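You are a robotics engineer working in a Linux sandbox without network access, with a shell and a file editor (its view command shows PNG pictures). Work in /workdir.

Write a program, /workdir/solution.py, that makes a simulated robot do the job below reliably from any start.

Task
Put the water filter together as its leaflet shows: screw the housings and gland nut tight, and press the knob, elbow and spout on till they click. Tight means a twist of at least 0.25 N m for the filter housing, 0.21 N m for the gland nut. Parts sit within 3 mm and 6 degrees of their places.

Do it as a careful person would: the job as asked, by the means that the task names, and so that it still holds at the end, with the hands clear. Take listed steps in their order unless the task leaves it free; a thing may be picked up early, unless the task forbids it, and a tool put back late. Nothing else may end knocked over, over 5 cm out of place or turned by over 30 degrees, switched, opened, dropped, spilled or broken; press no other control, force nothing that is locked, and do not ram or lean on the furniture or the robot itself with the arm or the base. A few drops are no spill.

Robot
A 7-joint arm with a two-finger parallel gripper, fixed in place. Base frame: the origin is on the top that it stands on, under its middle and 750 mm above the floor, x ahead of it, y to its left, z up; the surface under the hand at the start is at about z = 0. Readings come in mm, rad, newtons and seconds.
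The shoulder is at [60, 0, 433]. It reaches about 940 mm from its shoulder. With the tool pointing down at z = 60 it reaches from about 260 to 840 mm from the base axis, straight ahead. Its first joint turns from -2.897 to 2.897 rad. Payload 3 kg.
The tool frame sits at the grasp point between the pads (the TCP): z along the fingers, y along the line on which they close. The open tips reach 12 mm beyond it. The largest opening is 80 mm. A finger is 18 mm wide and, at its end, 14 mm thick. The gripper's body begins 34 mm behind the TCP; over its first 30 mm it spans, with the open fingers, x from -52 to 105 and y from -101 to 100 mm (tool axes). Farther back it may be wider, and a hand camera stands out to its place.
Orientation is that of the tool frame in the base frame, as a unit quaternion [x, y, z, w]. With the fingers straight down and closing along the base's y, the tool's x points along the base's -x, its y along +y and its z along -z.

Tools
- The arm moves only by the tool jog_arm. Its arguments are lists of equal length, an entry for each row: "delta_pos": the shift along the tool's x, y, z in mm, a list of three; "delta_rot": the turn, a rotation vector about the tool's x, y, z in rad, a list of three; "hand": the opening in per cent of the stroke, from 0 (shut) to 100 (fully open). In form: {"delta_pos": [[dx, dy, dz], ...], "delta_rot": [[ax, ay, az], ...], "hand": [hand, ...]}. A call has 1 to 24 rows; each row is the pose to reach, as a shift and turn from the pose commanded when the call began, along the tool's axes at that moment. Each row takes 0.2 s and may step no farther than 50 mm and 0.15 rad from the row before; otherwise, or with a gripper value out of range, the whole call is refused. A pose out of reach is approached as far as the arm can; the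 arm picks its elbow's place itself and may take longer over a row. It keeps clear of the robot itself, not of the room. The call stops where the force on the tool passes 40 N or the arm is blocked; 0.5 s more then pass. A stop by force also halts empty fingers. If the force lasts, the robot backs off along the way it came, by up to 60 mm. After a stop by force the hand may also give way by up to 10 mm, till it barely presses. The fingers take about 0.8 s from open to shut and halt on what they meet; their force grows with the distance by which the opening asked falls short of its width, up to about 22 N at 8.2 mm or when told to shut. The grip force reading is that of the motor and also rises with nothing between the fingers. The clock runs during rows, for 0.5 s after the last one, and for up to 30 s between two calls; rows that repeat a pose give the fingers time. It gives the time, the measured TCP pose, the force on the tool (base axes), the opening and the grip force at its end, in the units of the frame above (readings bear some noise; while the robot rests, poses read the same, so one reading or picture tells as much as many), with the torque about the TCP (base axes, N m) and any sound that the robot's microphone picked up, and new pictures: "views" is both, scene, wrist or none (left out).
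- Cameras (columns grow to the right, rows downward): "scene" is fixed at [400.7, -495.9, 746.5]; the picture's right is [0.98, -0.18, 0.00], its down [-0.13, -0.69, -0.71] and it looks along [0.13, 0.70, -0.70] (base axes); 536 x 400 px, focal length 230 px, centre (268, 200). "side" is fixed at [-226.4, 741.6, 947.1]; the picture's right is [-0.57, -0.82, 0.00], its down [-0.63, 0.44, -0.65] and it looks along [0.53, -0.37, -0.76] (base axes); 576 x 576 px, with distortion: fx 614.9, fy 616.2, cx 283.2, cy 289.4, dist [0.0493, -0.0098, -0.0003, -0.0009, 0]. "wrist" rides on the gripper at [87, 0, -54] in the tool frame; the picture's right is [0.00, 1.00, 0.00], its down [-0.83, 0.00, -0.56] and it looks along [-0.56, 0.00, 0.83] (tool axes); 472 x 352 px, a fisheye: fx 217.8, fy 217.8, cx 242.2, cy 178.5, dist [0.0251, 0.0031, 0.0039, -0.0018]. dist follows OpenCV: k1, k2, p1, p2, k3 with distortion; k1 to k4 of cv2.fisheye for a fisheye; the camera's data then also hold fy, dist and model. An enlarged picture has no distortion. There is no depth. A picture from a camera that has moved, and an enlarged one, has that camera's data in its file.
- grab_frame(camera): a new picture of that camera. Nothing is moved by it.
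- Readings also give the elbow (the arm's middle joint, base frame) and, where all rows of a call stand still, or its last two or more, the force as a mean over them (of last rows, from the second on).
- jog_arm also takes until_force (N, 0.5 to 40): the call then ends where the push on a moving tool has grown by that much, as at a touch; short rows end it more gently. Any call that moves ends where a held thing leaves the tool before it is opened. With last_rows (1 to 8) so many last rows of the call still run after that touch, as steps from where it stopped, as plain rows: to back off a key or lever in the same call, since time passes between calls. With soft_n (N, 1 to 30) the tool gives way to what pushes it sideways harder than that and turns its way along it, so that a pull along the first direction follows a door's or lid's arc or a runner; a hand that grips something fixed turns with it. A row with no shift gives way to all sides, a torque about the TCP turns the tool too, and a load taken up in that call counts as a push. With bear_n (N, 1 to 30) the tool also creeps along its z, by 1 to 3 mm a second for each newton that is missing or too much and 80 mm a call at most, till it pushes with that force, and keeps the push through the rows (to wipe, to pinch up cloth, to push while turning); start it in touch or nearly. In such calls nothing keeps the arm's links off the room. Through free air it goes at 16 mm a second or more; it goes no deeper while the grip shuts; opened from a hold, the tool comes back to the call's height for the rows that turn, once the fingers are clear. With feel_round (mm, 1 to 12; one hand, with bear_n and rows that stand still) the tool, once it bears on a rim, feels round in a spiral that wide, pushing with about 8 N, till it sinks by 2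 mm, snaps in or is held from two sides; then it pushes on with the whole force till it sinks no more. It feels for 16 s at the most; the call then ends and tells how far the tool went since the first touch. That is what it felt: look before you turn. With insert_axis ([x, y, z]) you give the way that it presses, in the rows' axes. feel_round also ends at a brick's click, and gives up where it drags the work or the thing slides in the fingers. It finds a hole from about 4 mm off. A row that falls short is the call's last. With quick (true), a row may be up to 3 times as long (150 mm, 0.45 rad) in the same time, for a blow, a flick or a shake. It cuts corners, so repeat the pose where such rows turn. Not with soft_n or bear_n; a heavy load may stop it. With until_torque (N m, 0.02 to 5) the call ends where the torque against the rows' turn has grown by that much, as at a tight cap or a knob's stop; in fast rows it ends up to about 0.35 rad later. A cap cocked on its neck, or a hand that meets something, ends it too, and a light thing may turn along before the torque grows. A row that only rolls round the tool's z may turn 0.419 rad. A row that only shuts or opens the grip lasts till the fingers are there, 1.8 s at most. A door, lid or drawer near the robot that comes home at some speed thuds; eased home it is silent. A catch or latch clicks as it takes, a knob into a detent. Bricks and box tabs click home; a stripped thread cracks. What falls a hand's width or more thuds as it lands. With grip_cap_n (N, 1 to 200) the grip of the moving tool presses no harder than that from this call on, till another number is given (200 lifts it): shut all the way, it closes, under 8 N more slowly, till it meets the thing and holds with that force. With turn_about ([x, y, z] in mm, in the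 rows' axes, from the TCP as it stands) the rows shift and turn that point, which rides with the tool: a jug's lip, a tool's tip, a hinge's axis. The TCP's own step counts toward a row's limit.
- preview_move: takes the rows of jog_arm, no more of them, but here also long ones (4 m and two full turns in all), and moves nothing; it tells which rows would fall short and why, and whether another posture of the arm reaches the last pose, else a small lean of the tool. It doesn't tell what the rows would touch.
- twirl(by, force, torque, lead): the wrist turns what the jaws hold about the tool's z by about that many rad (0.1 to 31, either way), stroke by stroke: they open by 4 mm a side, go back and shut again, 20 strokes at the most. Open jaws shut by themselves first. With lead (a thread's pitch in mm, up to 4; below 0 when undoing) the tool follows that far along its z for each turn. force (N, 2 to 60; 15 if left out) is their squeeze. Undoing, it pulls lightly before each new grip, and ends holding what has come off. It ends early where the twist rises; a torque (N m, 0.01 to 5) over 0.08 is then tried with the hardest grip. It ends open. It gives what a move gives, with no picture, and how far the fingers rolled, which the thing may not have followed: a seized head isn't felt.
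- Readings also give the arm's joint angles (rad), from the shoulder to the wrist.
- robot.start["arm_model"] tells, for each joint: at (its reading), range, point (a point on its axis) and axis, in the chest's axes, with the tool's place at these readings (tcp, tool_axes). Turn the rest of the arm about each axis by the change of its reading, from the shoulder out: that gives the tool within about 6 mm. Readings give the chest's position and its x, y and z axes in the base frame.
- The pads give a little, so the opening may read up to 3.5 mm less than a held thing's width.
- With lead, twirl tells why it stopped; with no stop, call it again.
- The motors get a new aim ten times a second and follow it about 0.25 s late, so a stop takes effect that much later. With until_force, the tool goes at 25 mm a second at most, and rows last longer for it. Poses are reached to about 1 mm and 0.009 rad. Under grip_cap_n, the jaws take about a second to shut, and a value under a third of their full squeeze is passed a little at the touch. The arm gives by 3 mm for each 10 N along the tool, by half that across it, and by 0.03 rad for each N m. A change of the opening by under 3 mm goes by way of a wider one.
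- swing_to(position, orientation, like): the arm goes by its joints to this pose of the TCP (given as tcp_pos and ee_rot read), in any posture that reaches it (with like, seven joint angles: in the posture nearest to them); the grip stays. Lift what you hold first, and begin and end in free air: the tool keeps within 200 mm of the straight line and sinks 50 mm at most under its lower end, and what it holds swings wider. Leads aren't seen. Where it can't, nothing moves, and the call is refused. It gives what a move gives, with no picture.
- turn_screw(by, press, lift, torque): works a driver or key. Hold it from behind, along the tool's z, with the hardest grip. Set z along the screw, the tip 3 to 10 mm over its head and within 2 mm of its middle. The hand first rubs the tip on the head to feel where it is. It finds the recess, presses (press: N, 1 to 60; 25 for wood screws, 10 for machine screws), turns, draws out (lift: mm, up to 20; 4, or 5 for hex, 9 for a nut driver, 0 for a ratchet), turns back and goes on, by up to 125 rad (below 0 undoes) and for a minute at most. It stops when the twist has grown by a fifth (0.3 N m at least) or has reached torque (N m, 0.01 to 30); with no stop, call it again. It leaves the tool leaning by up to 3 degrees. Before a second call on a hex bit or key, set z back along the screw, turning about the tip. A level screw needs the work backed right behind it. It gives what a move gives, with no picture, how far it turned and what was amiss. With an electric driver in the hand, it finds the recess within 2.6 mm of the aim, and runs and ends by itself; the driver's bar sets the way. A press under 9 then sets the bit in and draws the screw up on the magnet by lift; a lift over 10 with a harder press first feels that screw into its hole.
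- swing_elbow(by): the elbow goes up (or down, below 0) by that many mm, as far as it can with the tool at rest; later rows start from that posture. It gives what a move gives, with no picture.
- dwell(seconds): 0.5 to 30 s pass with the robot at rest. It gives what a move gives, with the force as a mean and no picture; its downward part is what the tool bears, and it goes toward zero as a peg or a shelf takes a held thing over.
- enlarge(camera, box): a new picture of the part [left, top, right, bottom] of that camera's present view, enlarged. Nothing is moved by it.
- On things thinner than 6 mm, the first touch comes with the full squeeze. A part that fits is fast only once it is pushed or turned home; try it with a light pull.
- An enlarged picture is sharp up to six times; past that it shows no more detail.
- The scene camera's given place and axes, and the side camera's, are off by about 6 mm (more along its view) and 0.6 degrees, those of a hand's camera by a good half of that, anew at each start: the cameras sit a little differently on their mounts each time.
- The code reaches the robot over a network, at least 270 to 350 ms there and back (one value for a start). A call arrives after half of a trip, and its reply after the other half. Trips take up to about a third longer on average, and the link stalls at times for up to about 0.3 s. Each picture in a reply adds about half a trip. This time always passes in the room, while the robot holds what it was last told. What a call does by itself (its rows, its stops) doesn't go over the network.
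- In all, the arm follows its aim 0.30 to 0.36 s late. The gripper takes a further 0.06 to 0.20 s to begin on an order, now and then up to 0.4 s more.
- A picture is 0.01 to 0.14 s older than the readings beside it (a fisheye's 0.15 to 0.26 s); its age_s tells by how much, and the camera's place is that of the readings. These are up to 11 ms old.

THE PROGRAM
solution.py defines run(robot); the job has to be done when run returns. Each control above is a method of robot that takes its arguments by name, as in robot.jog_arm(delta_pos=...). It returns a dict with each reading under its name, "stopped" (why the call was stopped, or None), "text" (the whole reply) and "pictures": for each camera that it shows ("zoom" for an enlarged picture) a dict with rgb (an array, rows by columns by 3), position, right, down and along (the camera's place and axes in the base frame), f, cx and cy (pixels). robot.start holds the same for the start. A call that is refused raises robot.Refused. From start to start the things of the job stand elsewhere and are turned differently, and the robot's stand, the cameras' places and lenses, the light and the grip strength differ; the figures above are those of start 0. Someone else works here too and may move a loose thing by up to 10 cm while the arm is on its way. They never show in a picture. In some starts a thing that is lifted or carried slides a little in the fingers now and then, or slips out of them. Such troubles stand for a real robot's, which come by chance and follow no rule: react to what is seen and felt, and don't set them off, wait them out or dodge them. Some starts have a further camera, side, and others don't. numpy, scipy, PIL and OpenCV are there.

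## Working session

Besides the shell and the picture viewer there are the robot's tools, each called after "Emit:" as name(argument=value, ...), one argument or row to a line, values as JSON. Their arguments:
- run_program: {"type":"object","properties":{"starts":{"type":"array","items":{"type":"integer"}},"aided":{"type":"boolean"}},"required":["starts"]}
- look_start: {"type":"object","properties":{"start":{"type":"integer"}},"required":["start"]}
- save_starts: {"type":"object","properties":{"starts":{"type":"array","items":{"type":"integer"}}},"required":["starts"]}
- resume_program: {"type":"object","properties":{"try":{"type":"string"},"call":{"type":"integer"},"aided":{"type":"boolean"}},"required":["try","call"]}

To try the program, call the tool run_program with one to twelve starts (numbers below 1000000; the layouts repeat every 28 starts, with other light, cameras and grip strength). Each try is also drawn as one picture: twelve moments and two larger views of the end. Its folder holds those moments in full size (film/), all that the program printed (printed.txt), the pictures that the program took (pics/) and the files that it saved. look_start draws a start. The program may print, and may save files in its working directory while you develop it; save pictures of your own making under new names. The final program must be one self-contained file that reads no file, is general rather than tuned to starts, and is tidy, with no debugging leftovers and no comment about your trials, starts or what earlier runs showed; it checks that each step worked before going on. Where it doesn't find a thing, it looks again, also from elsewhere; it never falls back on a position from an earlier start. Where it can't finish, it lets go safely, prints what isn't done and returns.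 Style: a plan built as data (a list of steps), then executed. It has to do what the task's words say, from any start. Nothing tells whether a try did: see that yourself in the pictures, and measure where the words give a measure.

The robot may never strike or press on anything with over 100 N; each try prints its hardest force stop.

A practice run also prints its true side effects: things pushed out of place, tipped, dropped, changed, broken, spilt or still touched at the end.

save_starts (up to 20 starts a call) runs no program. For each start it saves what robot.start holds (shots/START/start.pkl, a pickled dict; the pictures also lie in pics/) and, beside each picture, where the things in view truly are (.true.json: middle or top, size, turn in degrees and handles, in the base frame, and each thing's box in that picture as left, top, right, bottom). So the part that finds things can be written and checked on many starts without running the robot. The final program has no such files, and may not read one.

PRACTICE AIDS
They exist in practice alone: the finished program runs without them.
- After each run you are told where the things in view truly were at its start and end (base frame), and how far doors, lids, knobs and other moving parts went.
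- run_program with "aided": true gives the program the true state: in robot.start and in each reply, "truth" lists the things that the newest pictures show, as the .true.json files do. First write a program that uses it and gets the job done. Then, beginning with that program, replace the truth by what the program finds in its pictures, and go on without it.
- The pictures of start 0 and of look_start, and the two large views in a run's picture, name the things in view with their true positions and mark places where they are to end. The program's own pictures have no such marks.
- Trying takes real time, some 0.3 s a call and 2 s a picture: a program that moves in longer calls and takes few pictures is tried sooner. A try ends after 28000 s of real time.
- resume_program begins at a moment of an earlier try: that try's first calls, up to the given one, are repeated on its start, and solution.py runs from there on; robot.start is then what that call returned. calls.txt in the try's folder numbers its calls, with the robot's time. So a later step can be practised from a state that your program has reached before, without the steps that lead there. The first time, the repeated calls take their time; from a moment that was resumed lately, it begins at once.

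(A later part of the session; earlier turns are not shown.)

```bash
cd /workdir && cat src/25_outline* src/45_vision* src/47_room* 
```

```text
# ---------------------------------------------------------------- how things look

# Bounds on brightness, red over green and blue over green, as logarithms, against white.
COLOURS = {
    "blue": ((-9, -9, 0.2), (9, -0.14, 9)),
    "red": ((-9, 0.42, -0.36), (9, 9, 9)),
    "brass": ((-9, -9, -9), (9, 0.6, -0.46)),
    "orange": ((-9, 0.22, -0.65), (9, 0.7, -0.17)),
    "brown": ((-9, 0.14, -0.4), (9, 0.36, -0.08)),
    "wood": ((-9, 0, -0.5), (9, 0.36, -0.11)),
    "grey": ((-9, -0.12, -0.13), (9, 0.1, 0.14)),
    "chrome": ((-9, -0.5, -0.13), (9, 0.1, 0.6)),
    "pale": ((-0.85, -0.1, -0.19), (9, 0.12, 0.1)),
    "black": ((-9, -0.12, -0.2), (-0.9, 0.14, 0.12)),
    None: ((9, 9, 9), (9, 9, 9)),
}


def likeness(tones, bounds):
    """How well tones (..., 3) keep within a colour's bounds (..., 2, 3), from 0 to 1."""
    inside = np.minimum(tones - bounds[..., 0, :], bounds[..., 1, :] - tones) / np.float32((0.3, 0.08, 0.08))
    return np.clip(np.minimum(np.minimum(inside[..., 0], inside[..., 1]), inside[..., 2]) + 0.5, 0, 1)


def edge_samples(solid):
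    """Rows of (point, direction, normals of the two faces, signed radius of a rounded edge), in the solid's frame."""
    def spread(half, pitch):
        count = int(np.clip(2 * half / pitch, 1, 24))
        return ((np.arange(count) + 0.5) / count * 2 - 1) * half

    if not solid.round:
        axes, half = np.eye(3), solid.half - solid.bevel
        return [(axes[i] * t + half * (a * axes[i - 1] + b * axes[i - 2]), axes[i], a * axes[i - 1], b * axes[i - 2], radius)
                for i in range(3) for a in (-1, 1) for b in (-1, 1) for t in spread(half[i], 16)
                for radius in {-solid.bevel, solid.bevel}]
    radius, _, half = solid.half
    rims = [(radius * n + end * half * Z, np.cross(Z, n), n, end * min(half / 4, 1) * Z, 0)
            for end in ((-1, 1) if half > 0.1 else (1,)) for n in spin(spread(math.pi, min(4 / radius, 0.39))) @ X if solid.rims]
    return rims + [(z * Z, Z, 0 * Z, 0 * Z, side * radius) for z in spread(half, 3 + radius / 5) for side in (-1, 1) if half > 1.5]


class Outline:
    """Samples of the edges that a set of solids can show."""

    def __init__(self, solids):
        self.solids = solids
        rows = [(apply(solid.pose, point), *(solid.pose[:3, :3] @ v for v in vectors), radius,
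                 0.45 * np.median(solid.half), COLOURS[solid.colour], solid.colour is not None)
                for solid in solids for point, *vectors, radius in edge_samples(solid)]
        (self.points, self.directions, self.first, self.second, self.flank,
         self.inset, self.bounds, self.coloured) = (np.array(column) for column in zip(*rows))

    def seen_from(self, eye):
        """For eyes (..., 3): the samples, the outward normals square to the line of sight,
        which samples face the eye, and which of them border on the background."""
        sight = eye[..., None, :] - self.points
        across = sight - (sight * self.directions).sum(-1, keepdims=True) * self.directions
        near = np.minimum(np.abs(self.flank) / np.linalg.norm(across, axis=-1), 1)[..., None]
        aside = np.sign(self.flank)[:, None] * np.sqrt(1 - near ** 2)
        flank = near * unit(across) + aside * np.cross(self.directions, unit(across))
        points = self.points + np.abs(self.flank)[:, None] * flank
        normals = unit(np.cross(self.directions, eye[..., None, :] - points))
        rounded = self.flank != 0
        towards = np.where(rounded[:, None], flank, sight)
        first, second = (towards * self.first).sum(-1) >= 0, (towards * self.second).sum(-1) >= 0
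        outward = np.where(rounded[:, None], flank, self.first + self.second)
        normals *= np.sign((normals * outward).sum(-1, keepdims=True))
        facing = np.where(rounded, first & second & (near[..., 0] < 1), first | second)
        return points, normals, facing, rounded | (first != second)


# ---------------------------------------------------------------- finding things in pictures

@dataclass
class Lens:
    """What all pictures of the hand camera share: its place on the tool and the tone of white."""
    mount: np.ndarray
    white: np.ndarray


class View:
    """An enlarged picture of the hand camera."""

    def __init__(self, picture, lens, gap):
        self.rgb, self.f, self.centre = picture["rgb"], picture["f"], np.array([picture["cx"], picture["cy"]]) - 0.5
        given = shift(picture["position"])
        given[:3, :3] = Rotation.from_matrix(np.transpose([picture["right"], picture["down"], picture["along"]])).as_matrix()
        self.lens, self.tool = lens, given @ inverse(CAMERA)
        self.hand = [solid.moved(self.tool) for solid in hand_solids(gap)]
        self.develop()

    def develop(self):
        """Work out the tones: brightness, red over green and blue over green, as logarithms."""
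        red, green, blue = cv2.split(np.log(cv2.GaussianBlur(self.rgb / self.lens.white, (0, 0), 0.8) + 8))
        brightness = (red + green + blue) / 3
        self.tones = cv2.merge([brightness - np.float32(np.percentile(brightness[::4, ::4], 75)), red - green, blue - green])

    @property
    def pose(self):
        return self.tool @ self.lens.mount

    @property
    def eye(self):
        return self.pose[:3, 3]

    def project(self, points):
        """The pixels of points, and how many mm a pixel spans there."""
        pose = self.pose
        local = (points - pose[:3, 3]) @ pose[:3, :3]
        depth = np.maximum(local[..., 2], 1e-3)
        return local[..., :2] / depth[..., None] * self.f + self.centre, depth / self.f

    def meets(self, ray, heights):
        """Where a line of sight comes down to each of the heights."""
        return self.eye + ray * ((heights - self.eye[2]) / min(ray[2], -0.1))[..., None]

    def shows(self, points, margin=3):
        pixels = self.project(points)[0]
        return ((pixels > margin) & (pixels < np.array(self.tones.shape[1::-1]) - 1 - margin)).all(-1)

    def read(self, points):
        """The tones at points (..., n, 3)."""
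        pixels = self.project(points)[0].astype(np.float32)
        tones = cv2.remap(self.tones, pixels.reshape(-1, *pixels.shape[-2:]), None, cv2.INTER_LINEAR,
                          borderMode=cv2.BORDER_REPLICATE)
        return tones.reshape(points.shape)

    def spots(self, mark):
        """Spots like the mark, as (strength, how well the surroundings suit, direction)."""
        small, around = (likeness(self.tones[::2, ::2], np.float32(COLOURS[name])) for name in (mark.colour, mark.around))
        size = mark.radius * self.f * max(-self.pose[2, 2], 0.5) / self.eye[2] / 2
        for contour in cv2.findContours(np.uint8(small > 0.3), cv2.RETR_LIST, cv2.CHAIN_APPROX_SIMPLE)[0]:
            if 0 < cv2.contourArea(contour, True) < 8 * size ** 2:
                cv2.drawContours(small, [contour], 0, 1.0, -1)
        contrast = cv2.GaussianBlur(small, (0, 0), 0.6 * size) - cv2.GaussianBlur(small, (0, 0), 1.7 * size)
        peaks = (contrast > 0.06) & (contrast == cv2.dilate(contrast, np.ones((int(size) * 2 + 1,) * 2)))
        around = np.minimum(0.5 + cv2.blur(around, (int(size) * 4 + 15,) * 2), 1)
        return [(contrast[v, u], around[v, u], self.pose[:3, :3] @ [*((np.array([u, v]) * 2 - self.centre) / self.f), 1])
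                for v, u in np.argwhere(peaks)]

    def samples(self, outline, poses):
        """An outline at poses (..., 4, 4), in the room's frame."""
        points, normals, facing, border = outline.seen_from(apply(inverse(poses), self.eye))
        return apply(poses, points), normals @ np.swapaxes(poses[..., :3, :3], -1, -2), facing, border

    def colour_match(self, outline, points, normals, border, depth):
        """For each sample: has the picture the right colour inside of it, and another one outside?"""
        inset = normals * np.minimum(outline.inset, depth)[:, None]
        inner, outer = (likeness(self.read(points + side * inset), outline.bounds) for side in (-1, 1))
        return inner - 0.5 * outer * border

    def visible(self, outline, pose, others):
        points, _, facing, _ = self.samples(outline, pose)
        if not (facing & self.shows(points)).any():
            return facing & False
        own = hidden(apply(inverse(pose), points), apply(inverse(pose), self.eye), outline.solids)
        covered = hidden(points + 3 * unit(self.eye - points), self.eye, others + self.hand, -1.0)
        return facing & self.shows(points) & ~own & ~covered

    def edges(self, points, normals, reach):
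        """For each sample the strongest edge near it: how far out along the normal, how strong, and a pixel's size."""
        pixel = self.project(points)[1]
        step, marks = np.maximum(reach / 10, 0.6 * pixel), np.arange(-14, 15)
        tones = self.read(points[:, None] + (step[:, None] * marks)[..., None] * normals[:, None]) * (0.4, 1, 1)
        slope = np.linalg.norm(tones[:, 4:] - tones[:, :-4] + 2 * (tones[:, 3:-1] - tones[:, 1:-3]), axis=-1) / 2
        peak = (slope[:, 1:-1] >= slope[:, :-2]) & (slope[:, 1:-1] >= slope[:, 2:])
        nearness = np.exp(-(step[:, None] * marks[3:-3] / np.maximum(reach, 2 * pixel[:, None])) ** 2)
        best = np.argmax(peak * np.sqrt(slope[:, 1:-1]) * nearness, axis=1)
        before, at, after = (slope[np.arange(len(best)), best + k] for k in range(3))
        finer = np.clip(0.5 * (before - after) / np.minimum(before - 2 * at + after, -1e-6), -1, 1)
        return (marks[3:-3][best] + finer) * step, at, pixel


def rough_scores(kind, poses, views):
    """How well the colours in the pictures suit the thing at each of the poses."""
    outline, total, count = kind.outline, np.zeros(len(poses)), 8.0
    for view in views:
        points, normals, facing, border = view.samples(outline, poses)
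        counted, shown = facing & outline.coloured, view.shows(points)
        total += (view.colour_match(outline, points, normals, border, 8) * counted * shown).sum(-1)
        count += (counted * np.where(shown, 1, 0.25)).sum(-1)
    return total / count


def score(kind, pose, views, others, ignore=np.zeros(3)):
    """How well edges and colours bear out the pose, from 0 to 1. Edges that face along `ignore` do not count."""
    outline = kind.outline
    edged, counted = 0.0, (len(outline.points) // 16) * (1 - ignore @ ignore) + 3
    matched = [np.zeros(outline.coloured.sum() // 20 + 2)]
    for view in views:
        seen = view.visible(outline, pose, others)
        if seen.any():
            points, normals, _, border = view.samples(outline, pose)
            offset, strength, pixel = view.edges(points[seen], normals[seen], 1.5)
            weight = 1 - (normals[seen] @ ignore) ** 2
            edged += weight @ (np.minimum(strength / 0.12, 1) * np.exp(-(offset / np.hypot(0.9, 1.2 * pixel)) ** 2))
            counted += weight.sum()
            matched.append(view.colour_match(outline, points, normals, border, 2.5)[seen & outline.coloured])
    return math.sqrt(edged / counted * max(np.concatenate(matched).mean(), 0.05))


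ON_THE_LEVEL = (50, 50, 1e-3, 1e-5, 1e-5, 1)
NEARBY = (4, 4, 1e-3, 1e-5, 1e-5, 0.02)
IN_PLACE = (1, 1, 1e-3, 1e-5, 1e-5, 0.1)
ANY_WAY = (50, 50, 10, 0.4, 0.4, 1)
KNOWN_MOUNT = (1e-3,) * 3 + (1e-6,) * 3
SWELL = 0.3               # by how much an outline may look too wide or too narrow all round


def fit(kind, pose, views, others, slack=ON_THE_LEVEL, reach=6.0, axes=None, mount_slack=KNOWN_MOUNT):
    """Move a pose till the outline lies on the pictures' edges. `slack` tells how far it may shift
    along and turn about the `axes`; with `mount_slack` the camera's mount is set right as well."""
    start, seen = pose, [(view, view.visible(kind.outline, pose, others)) for view in views]
    seen = [(view, mask) for view, mask in seen if mask.sum() > 4]
    axes = shift(apply(pose, kind.middle)) if axes is None else axes
    prior, moved, R = np.diag(1 / np.square([*slack, *mount_slack, SWELL])), np.zeros(13), axes[:3, :3]
    for span in np.geomspace(reach, 1.0, 6) if seen else ():
        pivot, rows = apply(axes, moved[:3]), []
        for view, mask in seen:
            points, normals = (column[mask] for column in view.samples(kind.outline, pose)[:2])
            offset, strength, pixel = view.edges(points, normals, span)
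            camera = view.pose[:3, :3]
            rows.append(np.column_stack([
                normals @ R, np.cross(points - pivot, normals) @ R, -normals @ camera, -np.cross(points - view.eye, normals) @ camera,
                np.ones(len(points)), offset, np.minimum(strength / 0.15, 1), pixel]))
        rows = np.concatenate(rows)
        J, (offset, strength, pixel), step = rows[:, :13], rows[:, 13:].T, np.zeros(13)
        for spread in (1.0, 0.6, 0.4):
            outlier = (offset - J @ step) / np.hypot(spread * span, 0.7 * pixel)
            weight = strength / (1 + outlier ** 2) ** 2 / (0.6 ** 2 + (2 * pixel) ** 2)
            step = np.linalg.solve(J.T * weight @ J + prior, J.T * weight @ offset - prior @ moved)
        moved[:12] += step[:12]
        pose = shift(R @ step[:3]) @ about(pivot, turn(R @ step[3:6])) @ pose
        views[0].lens.mount = views[0].lens.mount @ shift(step[6:9]) @ turn(step[9:12])
    return shift(pose[:3, 3] - start[:3, 3]) @ about(start[:3, 3], aligning(start[:3, 2], pose[:3, 2])) @ start if kind.symmetric else pose


def sightings(mark, height, views, others, within):
    """The clearest spots like the mark that no other thing accounts for, as (view, direction, weight)."""
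    spots = [(*spot, view) for view in views for spot in view.spots(mark)]
    found, places = [], []
    for _, weight, ray, view in sorted(spots, key=lambda spot: -spot[0] * spot[1] ** 2):
        place, above = view.meets(ray, np.array([height, height + 10]))
        if len(found) < 24 and within(place) and all(np.linalg.norm(place - other) > 0.4 * mark.radius for other in places):
            places.append(place)
            if not hidden(above, view.eye, others + view.hand, -2.0):
                found.append((view, ray, weight))
    return found


def guesses(kind, views, others, floors, within):
    """Rough poses of the thing, best first; at each place one for every side that it may rest on."""
    found, centres, radii = [], kind.balls[:, :3], kind.balls[:, 3]
    for mark in kind.marks:
        offsets, rests = apply(kind.rests, mark.points).reshape(-1, 3), np.repeat(kind.rests, len(mark.points), axis=0)
        for view, ray, weight in sightings(mark, offsets[:, 2].max(), views, others, within):
            place = view.meets(ray, np.array(offsets[:, 2].mean()))
            levels = {solid.pose[2, 3] + solid.half[2] for solid in floors if solid.distance(place * (1, 1, 0)) < 40}
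            poses = np.concatenate([shift(view.meets(ray, offsets[:, 2] + level) - offsets) @ rests for level in levels])
            poses = poses[np.abs(clearance(apply(poses, centres), radii, floors) + 2) < 6]
            showing = [view] + [other for other in views if other is not view and other.shows(place, 10)]
            for some in (poses[poses[:, 2, 2] > 0.5], poses[poses[:, 2, 2] < 0.5]):
                if len(some):
                    some = some[np.argsort(-rough_scores(kind, some, showing[:2]))[:3]]
                    some = (shift(NUDGES * min(0.3 * mark.radius, 4))[:, None] @ some).reshape(-1, 4, 4)
                    scores = rough_scores(kind, some, showing)
                    found.append((weight * scores.max(), some[scores.argmax()]))
    distinct = []
    for _, pose in sorted(found, key=lambda pair: -pair[0]):
        if all(np.linalg.norm(apply(pose, kind.middle) - apply(other, kind.middle)) > 12 or pose[:3, 2] @ other[:3, 2] < 0.7
               for other in distinct):
            distinct.append(pose)
    return distinct


NUDGES = np.array([(x, y, 0) for x in (-1, 0, 1) for y in (-1, 0, 1)])


# ---------------------------------------------------------------- what is where

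REACH = 900.0
LIKELY, SURE = 0.42, 0.55


class Room:
    """The things of the job, each with the pose at which it was last seen."""

    def __init__(self, parts):
        self.base, self.board, self.leaflet = Thing("filter base", BASE), Thing("board", FULL_BOARD), Thing("leaflet", LEAFLET)
        self.parts = parts
        self.things = [self.base, self.board, self.leaflet] + parts
        self.spots = []       # places on the table at which parts have stood
        self.decoys = []      # (kind, place) of what looked like a part from afar but was none

    def move(self, thing, pose):
        for part in self.parts:
            if part.on is thing:
                part.pose = pose @ inverse(thing.pose) @ part.pose
        thing.pose = pose

    def solids(self, *without):
        return [solid for thing in self.things if thing not in without for solid in thing.solids()]

    def in_sight(self, *without):
        """The solids that can hide something."""
        return STAND + self.solids(*without)

    def obstacles(self, *without):
        return [TABLE, WALL.moved(self.base.pose)] + self.solids(*without)

    def floors(self, thing):
        """The solids that the thing may rest on."""
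        return [TABLE] + (self.base.solids() + self.board.solids() if thing in self.parts else [])

    def in_reach(self, point):
        behind = self.base.pose is not None and WALL.moved(self.base.pose).distance(point) < 20
        return np.linalg.norm((point - SHOULDER)[:2]) < REACH and not behind

    def settle(self, thing, pose, views):
        """The best fit near a pose, as (score, pose); a part that is seen from two sides may also prove to be tilted."""
        kind, others = thing.kind, self.in_sight(thing)
        fits = [fit(kind, pose, views, others)]
        if thing in self.parts and sum(view.shows(apply(pose, kind.middle)) for view in views) > 1:
            tilted = fit(kind, fit(kind, fits[0], views, others, ANY_WAY), views, others, ANY_WAY, 3)
            gap = clearance(apply(tilted[None], kind.balls[:, :3]), kind.balls[:, 3], self.floors(thing))[0]
            fits += [tilted] * int(-3 < gap < 4)
        scores = [score(kind, pose, views, others) - 0.04 * k for k, pose in enumerate(fits)]
        return max(scores), fits[np.argmax(scores)]

    def locate(self, carrier, views):
        """Set right the pose of the base or the board, going by it and by all that is on it."""
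        riders = [part for part in self.parts if part.on is carrier]
        kind = carrier.kind.loaded([(part.kind, inverse(carrier.pose) @ part.pose) for part in riders])
        others = self.in_sight(carrier, *riders)
        pose = fit(kind, fit(kind, carrier.pose, views, others, NEARBY), views, others, NEARBY, 2.5)
        carrier.score = score(kind, pose, views, others)
        self.move(carrier, pose)

    def free(self, thing, pose):
        """Whether the place is neither another part's nor a decoy's."""
        middle = apply(pose, thing.kind.middle)
        rivals = [solid for other in self.parts if other is not thing for solid in other.solids()]
        return thing not in self.parts or (all(solid.distance(middle) > 0 for solid in rivals) and all(
            np.linalg.norm(middle - place) > 25 for kind, place in self.decoys if kind is thing.kind))

    def search(self, thing, views, within=None):
        """Put the thing at its most likely place in the pictures; tells whether there is one."""
        def best(poses):
            fits = [self.settle(thing, pose, views) for pose in [pose for pose in poses if self.free(thing, pose)][:8]]
            return max((pair for pair in fits if pair[0] > LIKELY and self.free(thing, pair[1])),
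                       key=lambda pair: pair[0], default=None)

        holders = [] if self.board.pose is None else [self.board.pose @ pose for pose in HOLDERS.get(thing.kind, [])]
        found = best(holders) or best([thing.pose] * (thing.pose is not None) + guesses(
            thing.kind, views, self.in_sight(thing), self.floors(thing), within or self.in_reach))
        thing.score = found[0] if found else 0.0
        if found:
            self.move(thing, found[1])
        return bool(found)

    def search_leaflet(self, views):
        places = shift([(u, v, 0) for u in range(-240, 241, 15) for v in range(200, 370, 12)])
        poses = (self.base.pose @ places[:, None] @ turn(Z, np.arange(-16, 17, 4) * DEG)).reshape(-1, 4, 4)
        views = [view for view in views if view.shows(apply(self.base.pose, (0, 220, 60)), -60)] or views
        scores = np.concatenate([rough_scores(LEAFLET, some, views) for some in np.array_split(poses, 24)])
        self.leaflet.pose = fit(LEAFLET, fit(LEAFLET, poses[scores.argmax()], views, STAND, reach=14), views, STAND)

    def white(self, views):
        """The colour of the base's top."""
        points = apply(self.base.pose, [(u, v, BASE_TOP) for u in range(-170, 171, 20) for v in (-42, 42)])
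        tones = [view.read(points[None])[0, view.shows(points) & ~hidden(points, view.eye, STAND + view.hand)] for view in views]
        _, red, blue = np.median(np.concatenate(tones), axis=0)
        return views[0].lens.white * np.exp(np.float32((red, 0, blue)) * 1.05)
```

```bash
cd /workdir && cat src/50_planner* src/60_scout* src/70_grips*
```

```text
# ---------------------------------------------------------------- planning postures and ways

LOW_CLUTTER = box((-2000, 2000), (-2000, 2000), (-500, 70))      # where unknown things may stand


@dataclass
class Station:
    """A short path of the tool, from where it works out to free air, with joints for each pose."""
    index: int
    poses: np.ndarray
    joints: np.ndarray
    cost: float


def posture_cost(q, solids, balls):
    """How cramped each posture is; infinite where it may not be taken."""
    cost = np.full(len(q), np.inf)
    valid = joint_room(q) > 0.03
    if valid.any():
        q = q[valid]
        room, own = arm_gaps(q, solids, balls)
        room = room.min(-1)
        tight = (6 * np.exp(-(room - 12) / 12) + 6 * np.exp(-(own - 7) / 10) + 4 * np.exp(-joint_room(q) / 0.12)
                 + 3 * np.exp(-(q[:, 3] - 0.6) / 0.2) + q[:, 2] ** 2 * (0.8 + 2 * np.exp(-np.abs(q[:, 1]) / 0.15)))
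        cost[valid] = np.where((room > 12) & (own > 7), tight, np.inf)
    return cost


def hand_cost(poses, solids, gap):
    """How cramped the hand is at each pose; infinite where it would touch."""
    balls, body = hand_balls(gap), len(HAND_BALLS)
    centres, solids = apply(poses, balls[:, :3]), solids + STAND[:2]
    back = gaps(centres[:, :body], balls[:body, 3], solids)
    tips = gaps(centres[:, body:], balls[body:, 3], solids)
    cost = (8 * np.exp(-(back - 3) / 5) + 3 * np.exp(-tips / 3)).sum(-1)
    return np.where((back.min(-1) > 3) & (tips.min(-1) > 0.3), cost, np.inf)


def stations(paths, solids, gap, extra=0.0, most=160):
    """The best ways for the arm to run any of the paths (n, k, 4, 4), cheapest first."""
    cost = np.zeros(len(paths)) + extra
    for poses in (paths[:, :1], paths):
        free = np.flatnonzero(np.isfinite(cost))
        if len(free):
            cost[free] += hand_cost(poses[free].reshape(-1, 4, 4), solids, gap).reshape(len(free), -1).max(-1) / 2
    free = np.flatnonzero(np.isfinite(cost))
    if not len(free):
        return []
    balls = hand_balls(gap)[::3]
    q, index = postures(paths[free, 0], int(np.clip(900 // len(free), 24, 120)))
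    index = free[index]
    track, worst = q[:, None], posture_cost(q, solids, balls)
    for k in range(1, paths.shape[1] + 1):
        total = worst + cost[index]
        keep = np.argsort(total)[:min(np.isfinite(total).sum(), 4 * most if k < paths.shape[1] else most)]
        track, worst, index = track[keep], worst[keep], index[keep]
        if k < paths.shape[1] and len(keep):
            track = np.concatenate([track, follow(track[:, -1], paths[index, k])[:, None]], 1)
            worst = np.maximum(worst, posture_cost(track[:, -1], solids, balls))
    return [Station(i, paths[i], joints, c + cost[i]) for i, joints, c in zip(index, track, worst)]


def travel(a, b):
    """A measure of the way between postures."""
    return np.linalg.norm(a - b, axis=-1)


def route(start, goal, solids, balls, rng):
    """Postures to pass through from start to goal, along straight lines of the joints; None if there are none."""
    def slack(q):
        hand = gaps(apply(link_frames(q)[:, 7], balls[:, :3]), balls[:, 3], solids + STAND[:2] + [LOW_CLUTTER])
        return np.column_stack([hand, *arm_gaps(q, solids, balls)])

    ends = np.array([start, goal])
    given = slack(ends) - 1.5
    wanted = np.append(np.full(given.shape[1] - 1, 28), 16)

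    def clear(q):
        grown = given + 30 * travel(q[:, None], ends)[..., None]
        return (slack(q) > np.minimum(grown.min(1), wanted)).all(-1)

    def joined(a, b):
        q = np.linspace(a, b, int(travel(a, b) / 0.03) + 9)[1:]
        return clear(q[4::8]).all() and clear(q).all()

    if joined(start, goal):
        return [goal]
    for spread in (0.35, 0.7, 1.2):
        share = np.clip(rng.uniform(-0.3, 1.3, (700, 1)), 0, 1)
        q = start + share * (goal - start) + rng.normal(0, spread, (700, 7)) * rng.uniform(0.2, 1, (700, 1))
        q = np.clip(q, LOW + 0.1, HIGH - 0.1)
        nodes = np.concatenate([ends, q[clear(q)][:160]])
        toll = 0.3 + np.maximum(link_frames(nodes)[:, 7, 2, 3] - 250, 0) / 250
        rest = 1.6 * travel(nodes, goal)
        queue, parent, tests = [(0.0, 0.0, 0, 0)], {}, 0
        while queue and tests < 500:
            _, spent, node, before = heapq.heappop(queue)
            tests += node not in parent
            if node in parent or (node and not joined(nodes[before], nodes[node])):
                continue
            parent[node] = before
            if node == 1:
                way = [1]
                while parent[way[0]]:
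                    way.insert(0, parent[way[0]])
                return list(nodes[way])
            for other, cost in enumerate(spent + travel(nodes, nodes[node]) + toll):
                heapq.heappush(queue, (cost + rest[other], cost, other, node))
    return None


def legs(start, goal):
    """Split a line of the joints into legs along which the tool keeps near its chord."""
    tool = link_frames(np.linspace(start, goal, 9))[:, 7, :3, 3]
    bow = np.linalg.norm(tool - np.linspace(tool[0], tool[-1], 9), axis=-1).max()
    if bow < 110 and tool[:, 2].min() > min(tool[0, 2], tool[-1, 2]) - 30:
        return [goal]
    middle = (start + goal) / 2
    return legs(start, middle) + legs(middle, goal)


def rows_along(start, way):
    """Tool poses, close enough to be rows, along the joint lines from start through the way."""
    q = np.concatenate([np.linspace(a, b, 40) for a, b in zip([start, *way], way)])
    poses = link_frames(q)[:, 7]
    steps = np.maximum(apart(poses[:-1], poses[1:], 250) / 30, np.abs(np.diff(q, axis=0)).max(-1) / 0.13)
    done = np.concatenate([[0], np.cumsum(steps)])
    marks = np.linspace(0, done[-1], int(done[-1]) + 2)[1:]
    return link_frames(np.stack([np.interp(marks, done, column) for column in q.T], -1))[:, 7]


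@dataclass
class Carry:
    """Rows that take a held part from over one station to over another."""
    cost: float
    pick: Station
    rows: np.ndarray
    place: Station


def carrying(picks, place, solids, balls, rng):
    """The best carry to a place from any of the picks, which differ only in the arm's posture; None if there is none.
    A jogged arm chooses its own elbow, so each posture is followed along the rows."""
    way = route(picks[0].joints[-1], place.joints[-1], solids, balls, rng)
    if way is None:
        return None
    rows, q = rows_along(picks[0].joints[-1], way), np.array([pick.joints[-1] for pick in picks])
    track = np.array([q := follow(q, pose) for pose in [*rows, *place.poses[::-1]]])
    cramp = posture_cost(track.reshape(-1, 7), solids, balls[::3]).reshape(len(track), -1)
    costs = (place.cost - posture_cost(place.joints, solids, balls[::3]).max() + cramp[len(rows):].max(0)
             + 0.5 * cramp[:len(rows)].max(0) + 0.05 * len(rows) + [pick.cost for pick in picks])
    return Carry(costs.min(), picks[costs.argmin()], rows, place) if np.isfinite(costs.min()) else None


def unlike(postures, costs, count):
    """The indices of the cheapest few postures that differ well from one another."""
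    chosen, costs = [], np.array(costs, float)
    while len(chosen) < count and np.isfinite(costs).any():
        chosen.append(costs.argmin())
        costs[travel(postures, postures[chosen[-1]]) < 0.9] = np.inf
    return chosen


# ---------------------------------------------------------------- getting about and looking

LOOKOUTS = [(-0.55, 0, elbow, 0, wrist, -math.pi) for elbow, wrist in ((2.585, 0.68), (2.55, 0.62), (2.62, 0.75))]
BEARINGS = (-134 * DEG, 100 * DEG)
CLUTTER = box((-2000, 2000), (-2000, 2000), (0, 140))      # where things not yet found may stand
MOUNT_SLACK = (4, 4, 8, 0.008, 0.008, 0.008)


class Scout:
    """Moves the empty hand about and keeps the room's model true to the pictures."""

    def __init__(self, arm, room):
        self.arm, self.room = arm, room
        self.lens = Lens(CAMERA.copy(), np.ones(3, np.float32))
        self.fisheye = arm.robot.start["pictures"]["wrist"]
        self.rng = np.random.default_rng(0)

    def shoot(self, offset, half):
        """An enlarged picture of a square of the hand camera's view, `offset` pixels off its axis."""
        size = np.array(self.fisheye["rgb"].shape[1::-1])
        u, v = np.clip(np.add(offset, (self.fisheye["cx"], self.fisheye["cy"])), half, size - half)
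        reply = self.arm.robot.enlarge(camera="wrist", box=[round(a) for a in (u - half, v - half, u + half, v + half)])
        self.arm.listen(reply)
        return View(reply["pictures"]["zoom"], self.lens, self.arm.gap)

    def look(self, point, radius):
        """An enlarged picture of what is within `radius` of a point."""
        local, f = apply(inverse(self.arm.pose @ self.lens.mount), point), self.fisheye["f"]
        half = np.clip(f * math.atan2(radius, np.linalg.norm(local)), 40, 100)
        return self.shoot(f * between(local, Z) * unit(local[:2]), int(half))

    def swing(self, way):
        for joints in way:
            for leg in legs(self.arm.joints, joints):
                if not self.arm.swing(leg):
                    raise Trouble("the arm was stopped on its way")

    def go(self, joints, extra=()):
        """Take the empty hand to a posture, round the things in the room."""
        way = route(self.arm.joints, joints, self.room.obstacles() + list(extra), hand_balls(self.arm.opening), self.rng)
        if way is None:
            raise Trouble("there is no clear way for the arm")
        self.swing(way)

    def visit(self, point, distance, spins=np.arange(8) * 45, earlier=()):
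        """Aim the camera at a point from above, from another side than in earlier views,
        with the hand over anything that may stand around."""
        tilts = turn(headings(8)[:, :3, 0], np.array([[14], [32]]) * DEG).reshape(-1, 1, 4, 4)
        eyes = (shift(point) @ tilts @ turn(Z, np.array(spins) * DEG) @ shift(0, 0, distance) @ DOWN).reshape(-1, 4, 4)
        around = [solid for solid in self.room.in_sight() if solid.distance(point) > 12]
        extra = 12.0 * hidden(eyes[:, :3, 3], point, around, -8.0)
        for view in earlier:
            extra += 12 * np.exp(-(np.linalg.norm(unit(eyes[:, :3, 3] - point) - unit(view.eye - point), axis=-1) / 0.5) ** 2)
        found = stations((eyes @ inverse(CAMERA))[:, None], self.room.obstacles() + [CLUTTER], self.arm.opening, extra)
        if found:
            self.go(min(found, key=lambda station: station.cost + travel(station.joints[0], self.arm.joints)).joints[0], [CLUTTER])
            self.arm.jog([self.arm.aim])
        return bool(found)

    def survey(self, number):
        """Pictures of everything in reach, taken on a sweep of the first joint."""
        bearings = np.linspace(*BEARINGS, 10 + number % 2)[::1 if self.arm.joints[0] < np.mean(BEARINGS) else -1]
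        postures = [np.array([bearing, *LOOKOUTS[number % 3]]) for bearing in bearings]
        raised = np.array([np.clip(self.arm.joints[0], *BEARINGS), *postures[0][1:]])
        if self.room.base.pose is None:
            self.arm.line(shift(0, 0, max(460 - self.arm.pose[2, 3], 0)) @ self.arm.pose, 45)
            self.swing([raised])
        else:
            self.go(raised, [CLUTTER])
        views = []
        for joints in postures:
            self.swing([joints])
            views += [self.shoot((0, -78), 100), self.shoot((0, 8), 84)]
        return views

    def calibrate(self, views):
        """Learn the camera's white and its true place on the hand from the base, seen from several sides."""
        room, base = self.room, self.room.base
        self.lens.white = room.white(views)
        for view in views:
            view.develop()
        room.search_leaflet(views)
        close, start = [], heading(self.arm.pose[:3, 1]) / DEG
        for spin_by, along, distance in ((0, -110, 250), (90, 110, 330), (180, -110, 330), (270, 110, 250)):
            point = apply(base.pose, (along, 0, BASE_TOP))
            if self.visit(point, distance, start + spin_by + np.array([-25, 0, 25])):
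                close.append(self.look(point, 115))
        for reach, some in ((12, close), (6, close), (4, close + views)):
            base.pose = fit(BASE, base.pose, some or views, STAND, reach=reach, mount_slack=MOUNT_SLACK)
        base.score = score(BASE, base.pose, close or views, STAND)

    def take_stock(self):
        """Find the base, then the board and the parts."""
        room = self.room
        for number in range(3):
            views = self.survey(number)
            if room.base.score < SURE and room.search(room.base, views):
                self.calibrate(views)
            if room.base.score < SURE:
                room.base.pose, self.lens.mount = None, CAMERA.copy()
                continue
            if all([room.search(thing, views) for thing in [room.board] + room.parts if thing.pose is None]):
                break
        for thing in (room.base, room.board):
            if thing.pose is None:
                raise Trouble(f"the {thing.name} is nowhere to be seen")
        room.board.kind = BOARD
        for part in room.parts:
            part.score = min(part.score, LIKELY if part.kind.size < 26 else 1.0)
        room.spots = [part.middle * (1, 1, 0) for part in room.parts if part.pose is not None and abs(part.pose[2, 3]) < 3]

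    def confirm(self, thing, views):
        """Set a thing's place right from close pictures; tells whether the last of them shows it there."""
        others = self.room.in_sight(thing)
        pose = fit(thing.kind, thing.pose, views, others)
        thing.score = score(thing.kind, pose, views[-1:], others)
        if thing.score > LIKELY:
            thing.pose, thing.score = pose, 1.0
        return thing.score > LIKELY

    def blind_to(self, thing, view):
        """Whether too little of the thing is in view to judge by."""
        outline = thing.kind.outline
        return view.visible(outline, thing.pose, self.room.in_sight(thing)).sum() < 0.3 * view.samples(outline, thing.pose)[2].sum()

    def look_around(self, thing, radius):
        """Search for a thing within `radius` of its last place, from two sides."""
        place, views = thing.middle, []
        for _ in range(2):
            if self.visit(place, 250 + 0.55 * radius, earlier=views):
                views.append(self.look(place, radius))
        return bool(views) and self.room.search(thing, views, lambda point: np.linalg.norm((point - place)[:2]) < 1.15 * radius)

    def find(self, thing):
        """Make sure of a thing whose place is in doubt: look around where it was, then everywhere."""
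        for number in range(1, 5):
            radii = [] if thing.pose is None else [35 + thing.kind.size, 200]
            if thing.score > SURE or any(self.look_around(thing, radius) for radius in radii):
                return
            if thing.pose is not None and number > 1:
                self.room.decoys.append((thing.kind, thing.middle))
            if not self.room.search(thing, self.survey(number)):
                thing.pose = None if thing in self.room.parts else thing.pose
        raise Trouble(f"the {thing.name} is nowhere to be seen")


# ---------------------------------------------------------------- choosing grips

ROOM_TO_OPEN = 13.0       # by how much the fingers open wider than the part
LIFT = 75.0


@dataclass
class Seat:
    """Where a part goes on the base or the board. Heights are counted from its final place there."""
    on: str
    pose: np.ndarray
    entry: float          # the height at which it may first touch
    let_go: float = 0.0   # the height at which the fingers leave it


STANDS = {ELBOW: Seat("board", shift(*ELBOW_HOLDER, 10), 16), SPOUT: Seat("board", shift(*SPOUT_HOLDER, 10), 34)}
ON_THE_TABLE = Seat("", np.eye(4), 0)


@dataclass
class Goal:
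    """The poses that would do for a part in the hand, what each costs later on, and the seat that they are for."""
    poses: np.ndarray
    seat: Seat
    extra: np.ndarray = 0.0

    @property
    def rise(self):
        return max(self.seat.entry - self.seat.let_go + 14, 60)


@dataclass
class Choice:
    cost: float
    hold: Hold
    pose: np.ndarray      # the part's pose, spun about its axis to suit the hold
    carry: Carry
    goal: Goal


def up(height, pose):
    return shift(np.multiply.outer(height, Z)) @ pose


def ways_out(tools, rise, slant=0.0):
    """For tool poses (n, 4, 4): paths upward, square to the line on which the fingers close, or back along the fingers."""
    closing = tools[:, :3, 1]
    direction = unit((1 - slant) * (Z - closing[:, 2:] * closing) - slant * tools[:, :3, 2])
    return shift(direction[:, None] * np.linspace(0, rise, 4)[:, None]) @ tools[:, None]


def workable(tools, rise, solids, width, extra=0.0, slant=0.0):
    """The stations for those tool poses that point down and close nearly level."""
    slope = np.abs(tools[:, 2, 1])
    extra = extra + np.where((slope < 0.6) & (tools[:, 2, 2] < -0.35), 15 * slope, np.inf)
    return stations(ways_out(tools, rise, slant), solids, width + ROOM_TO_OPEN, extra)


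def loaded_hand(kind, grip, width):
    """Spheres that fill the hand and the part that it holds, in the tool frame."""
    return np.concatenate([hand_balls(width), np.column_stack([apply(inverse(grip), kind.balls[:, :3]), kind.balls[:, 3]])])


def choose(part, goal, solids, toll, rng):
    """The best way to take the part up and carry it to the goal; None if there is none.
    `toll` gives what it costs to get the empty hand to postures."""
    def tolled(picks):
        return sorted((replace(pick, cost=pick.cost + toll(pick.joints[-1])) for pick in picks), key=lambda pick: pick.cost)

    options, best, poses = [], None, part.pose @ part.kind.spins
    for hold in part.kind.holds:
        if sum(option[0] < hold.cost + 9 for option in options) > 3:
            break
        picks = workable(poses @ hold.tool, LIFT, solids, hold.width)
        if not picks and (part.kind not in STANDS or part.pose[2, 2] < 0.7):
            picks = workable(poses @ hold.tool, LIFT, solids, hold.width, 2.0, slant=1.0)
        places = picks and workable(goal.poses @ hold.tool, goal.rise, solids, hold.width, goal.extra)
        pairs = [(pick, place) for pick in tolled(picks)[:80] for place in places[:80]]
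        if pairs:
            ends = np.array([[pick.joints[-1], place.joints[-1]] for pick, place in pairs])
            costs = hold.cost + travel(ends[:, 0], ends[:, 1]) + [pick.cost + place.cost for pick, place in pairs]
            options += [(costs[k], hold, *pairs[k]) for k in unlike(ends.reshape(-1, 14), costs, 8)]
    for tried, (cost, hold, pick, place) in enumerate(sorted(options, key=lambda option: option[0])[:24]):
        if best and best.cost < cost + 2 + tried:
            break
        family = tolled(stations(pick.poses[None], solids, hold.width + ROOM_TO_OPEN))
        family = [pick] + [replace(other, index=pick.index) for other in family[::len(family) // 24 + 1]]
        carry = carrying(family, place, solids, loaded_hand(part.kind, hold.tool, hold.width), rng)
        if carry and (not best or hold.cost + carry.cost < best.cost):
            best = Choice(hold.cost + carry.cost, hold, poses[pick.index], carry, goal)
    return best


def onward_costs(part, rests, goal, solids):
    """For each pose at which the part could be set down: what it costs to take it from there to the goal."""
    costs = np.full(len(rests), np.inf)
    for hold in part.kind.holds:
        if costs.min() < hold.cost + 6:
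            break
        places = workable(goal.poses @ hold.tool, goal.rise, solids, hold.width, goal.extra)
        for station in places and workable(rests @ hold.tool, LIFT, solids, hold.width):
            costs[station.index] = min(costs[station.index], hold.cost + station.cost + places[0].cost)
    return costs


def choose_strokes(thread, pose, solids, joints):
    """The hold, the station and the angle of the strokes that turn a part best; None if there are none."""
    best = (np.inf, None)
    for span in thread.spans:
        for hold in thread.holds:
            if best[0] > hold.cost + 9 / span + 2:
                tools = pose @ headings(72)[:, None] @ turn(Z, np.linspace(0, span, 7)) @ hold.tool
                paths = np.concatenate([tools, ways_out(tools[:, -1], LIFT)[:, 1:]], 1)
                for station in stations(paths, solids, hold.width + 9, most=40):
                    cost = hold.cost + 9 / span + station.cost + 0.4 * travel(station.joints[-1], joints)
                    best = min(best, (cost, (hold, station, span)), key=lambda pair: pair[0])
    return best[1]
```

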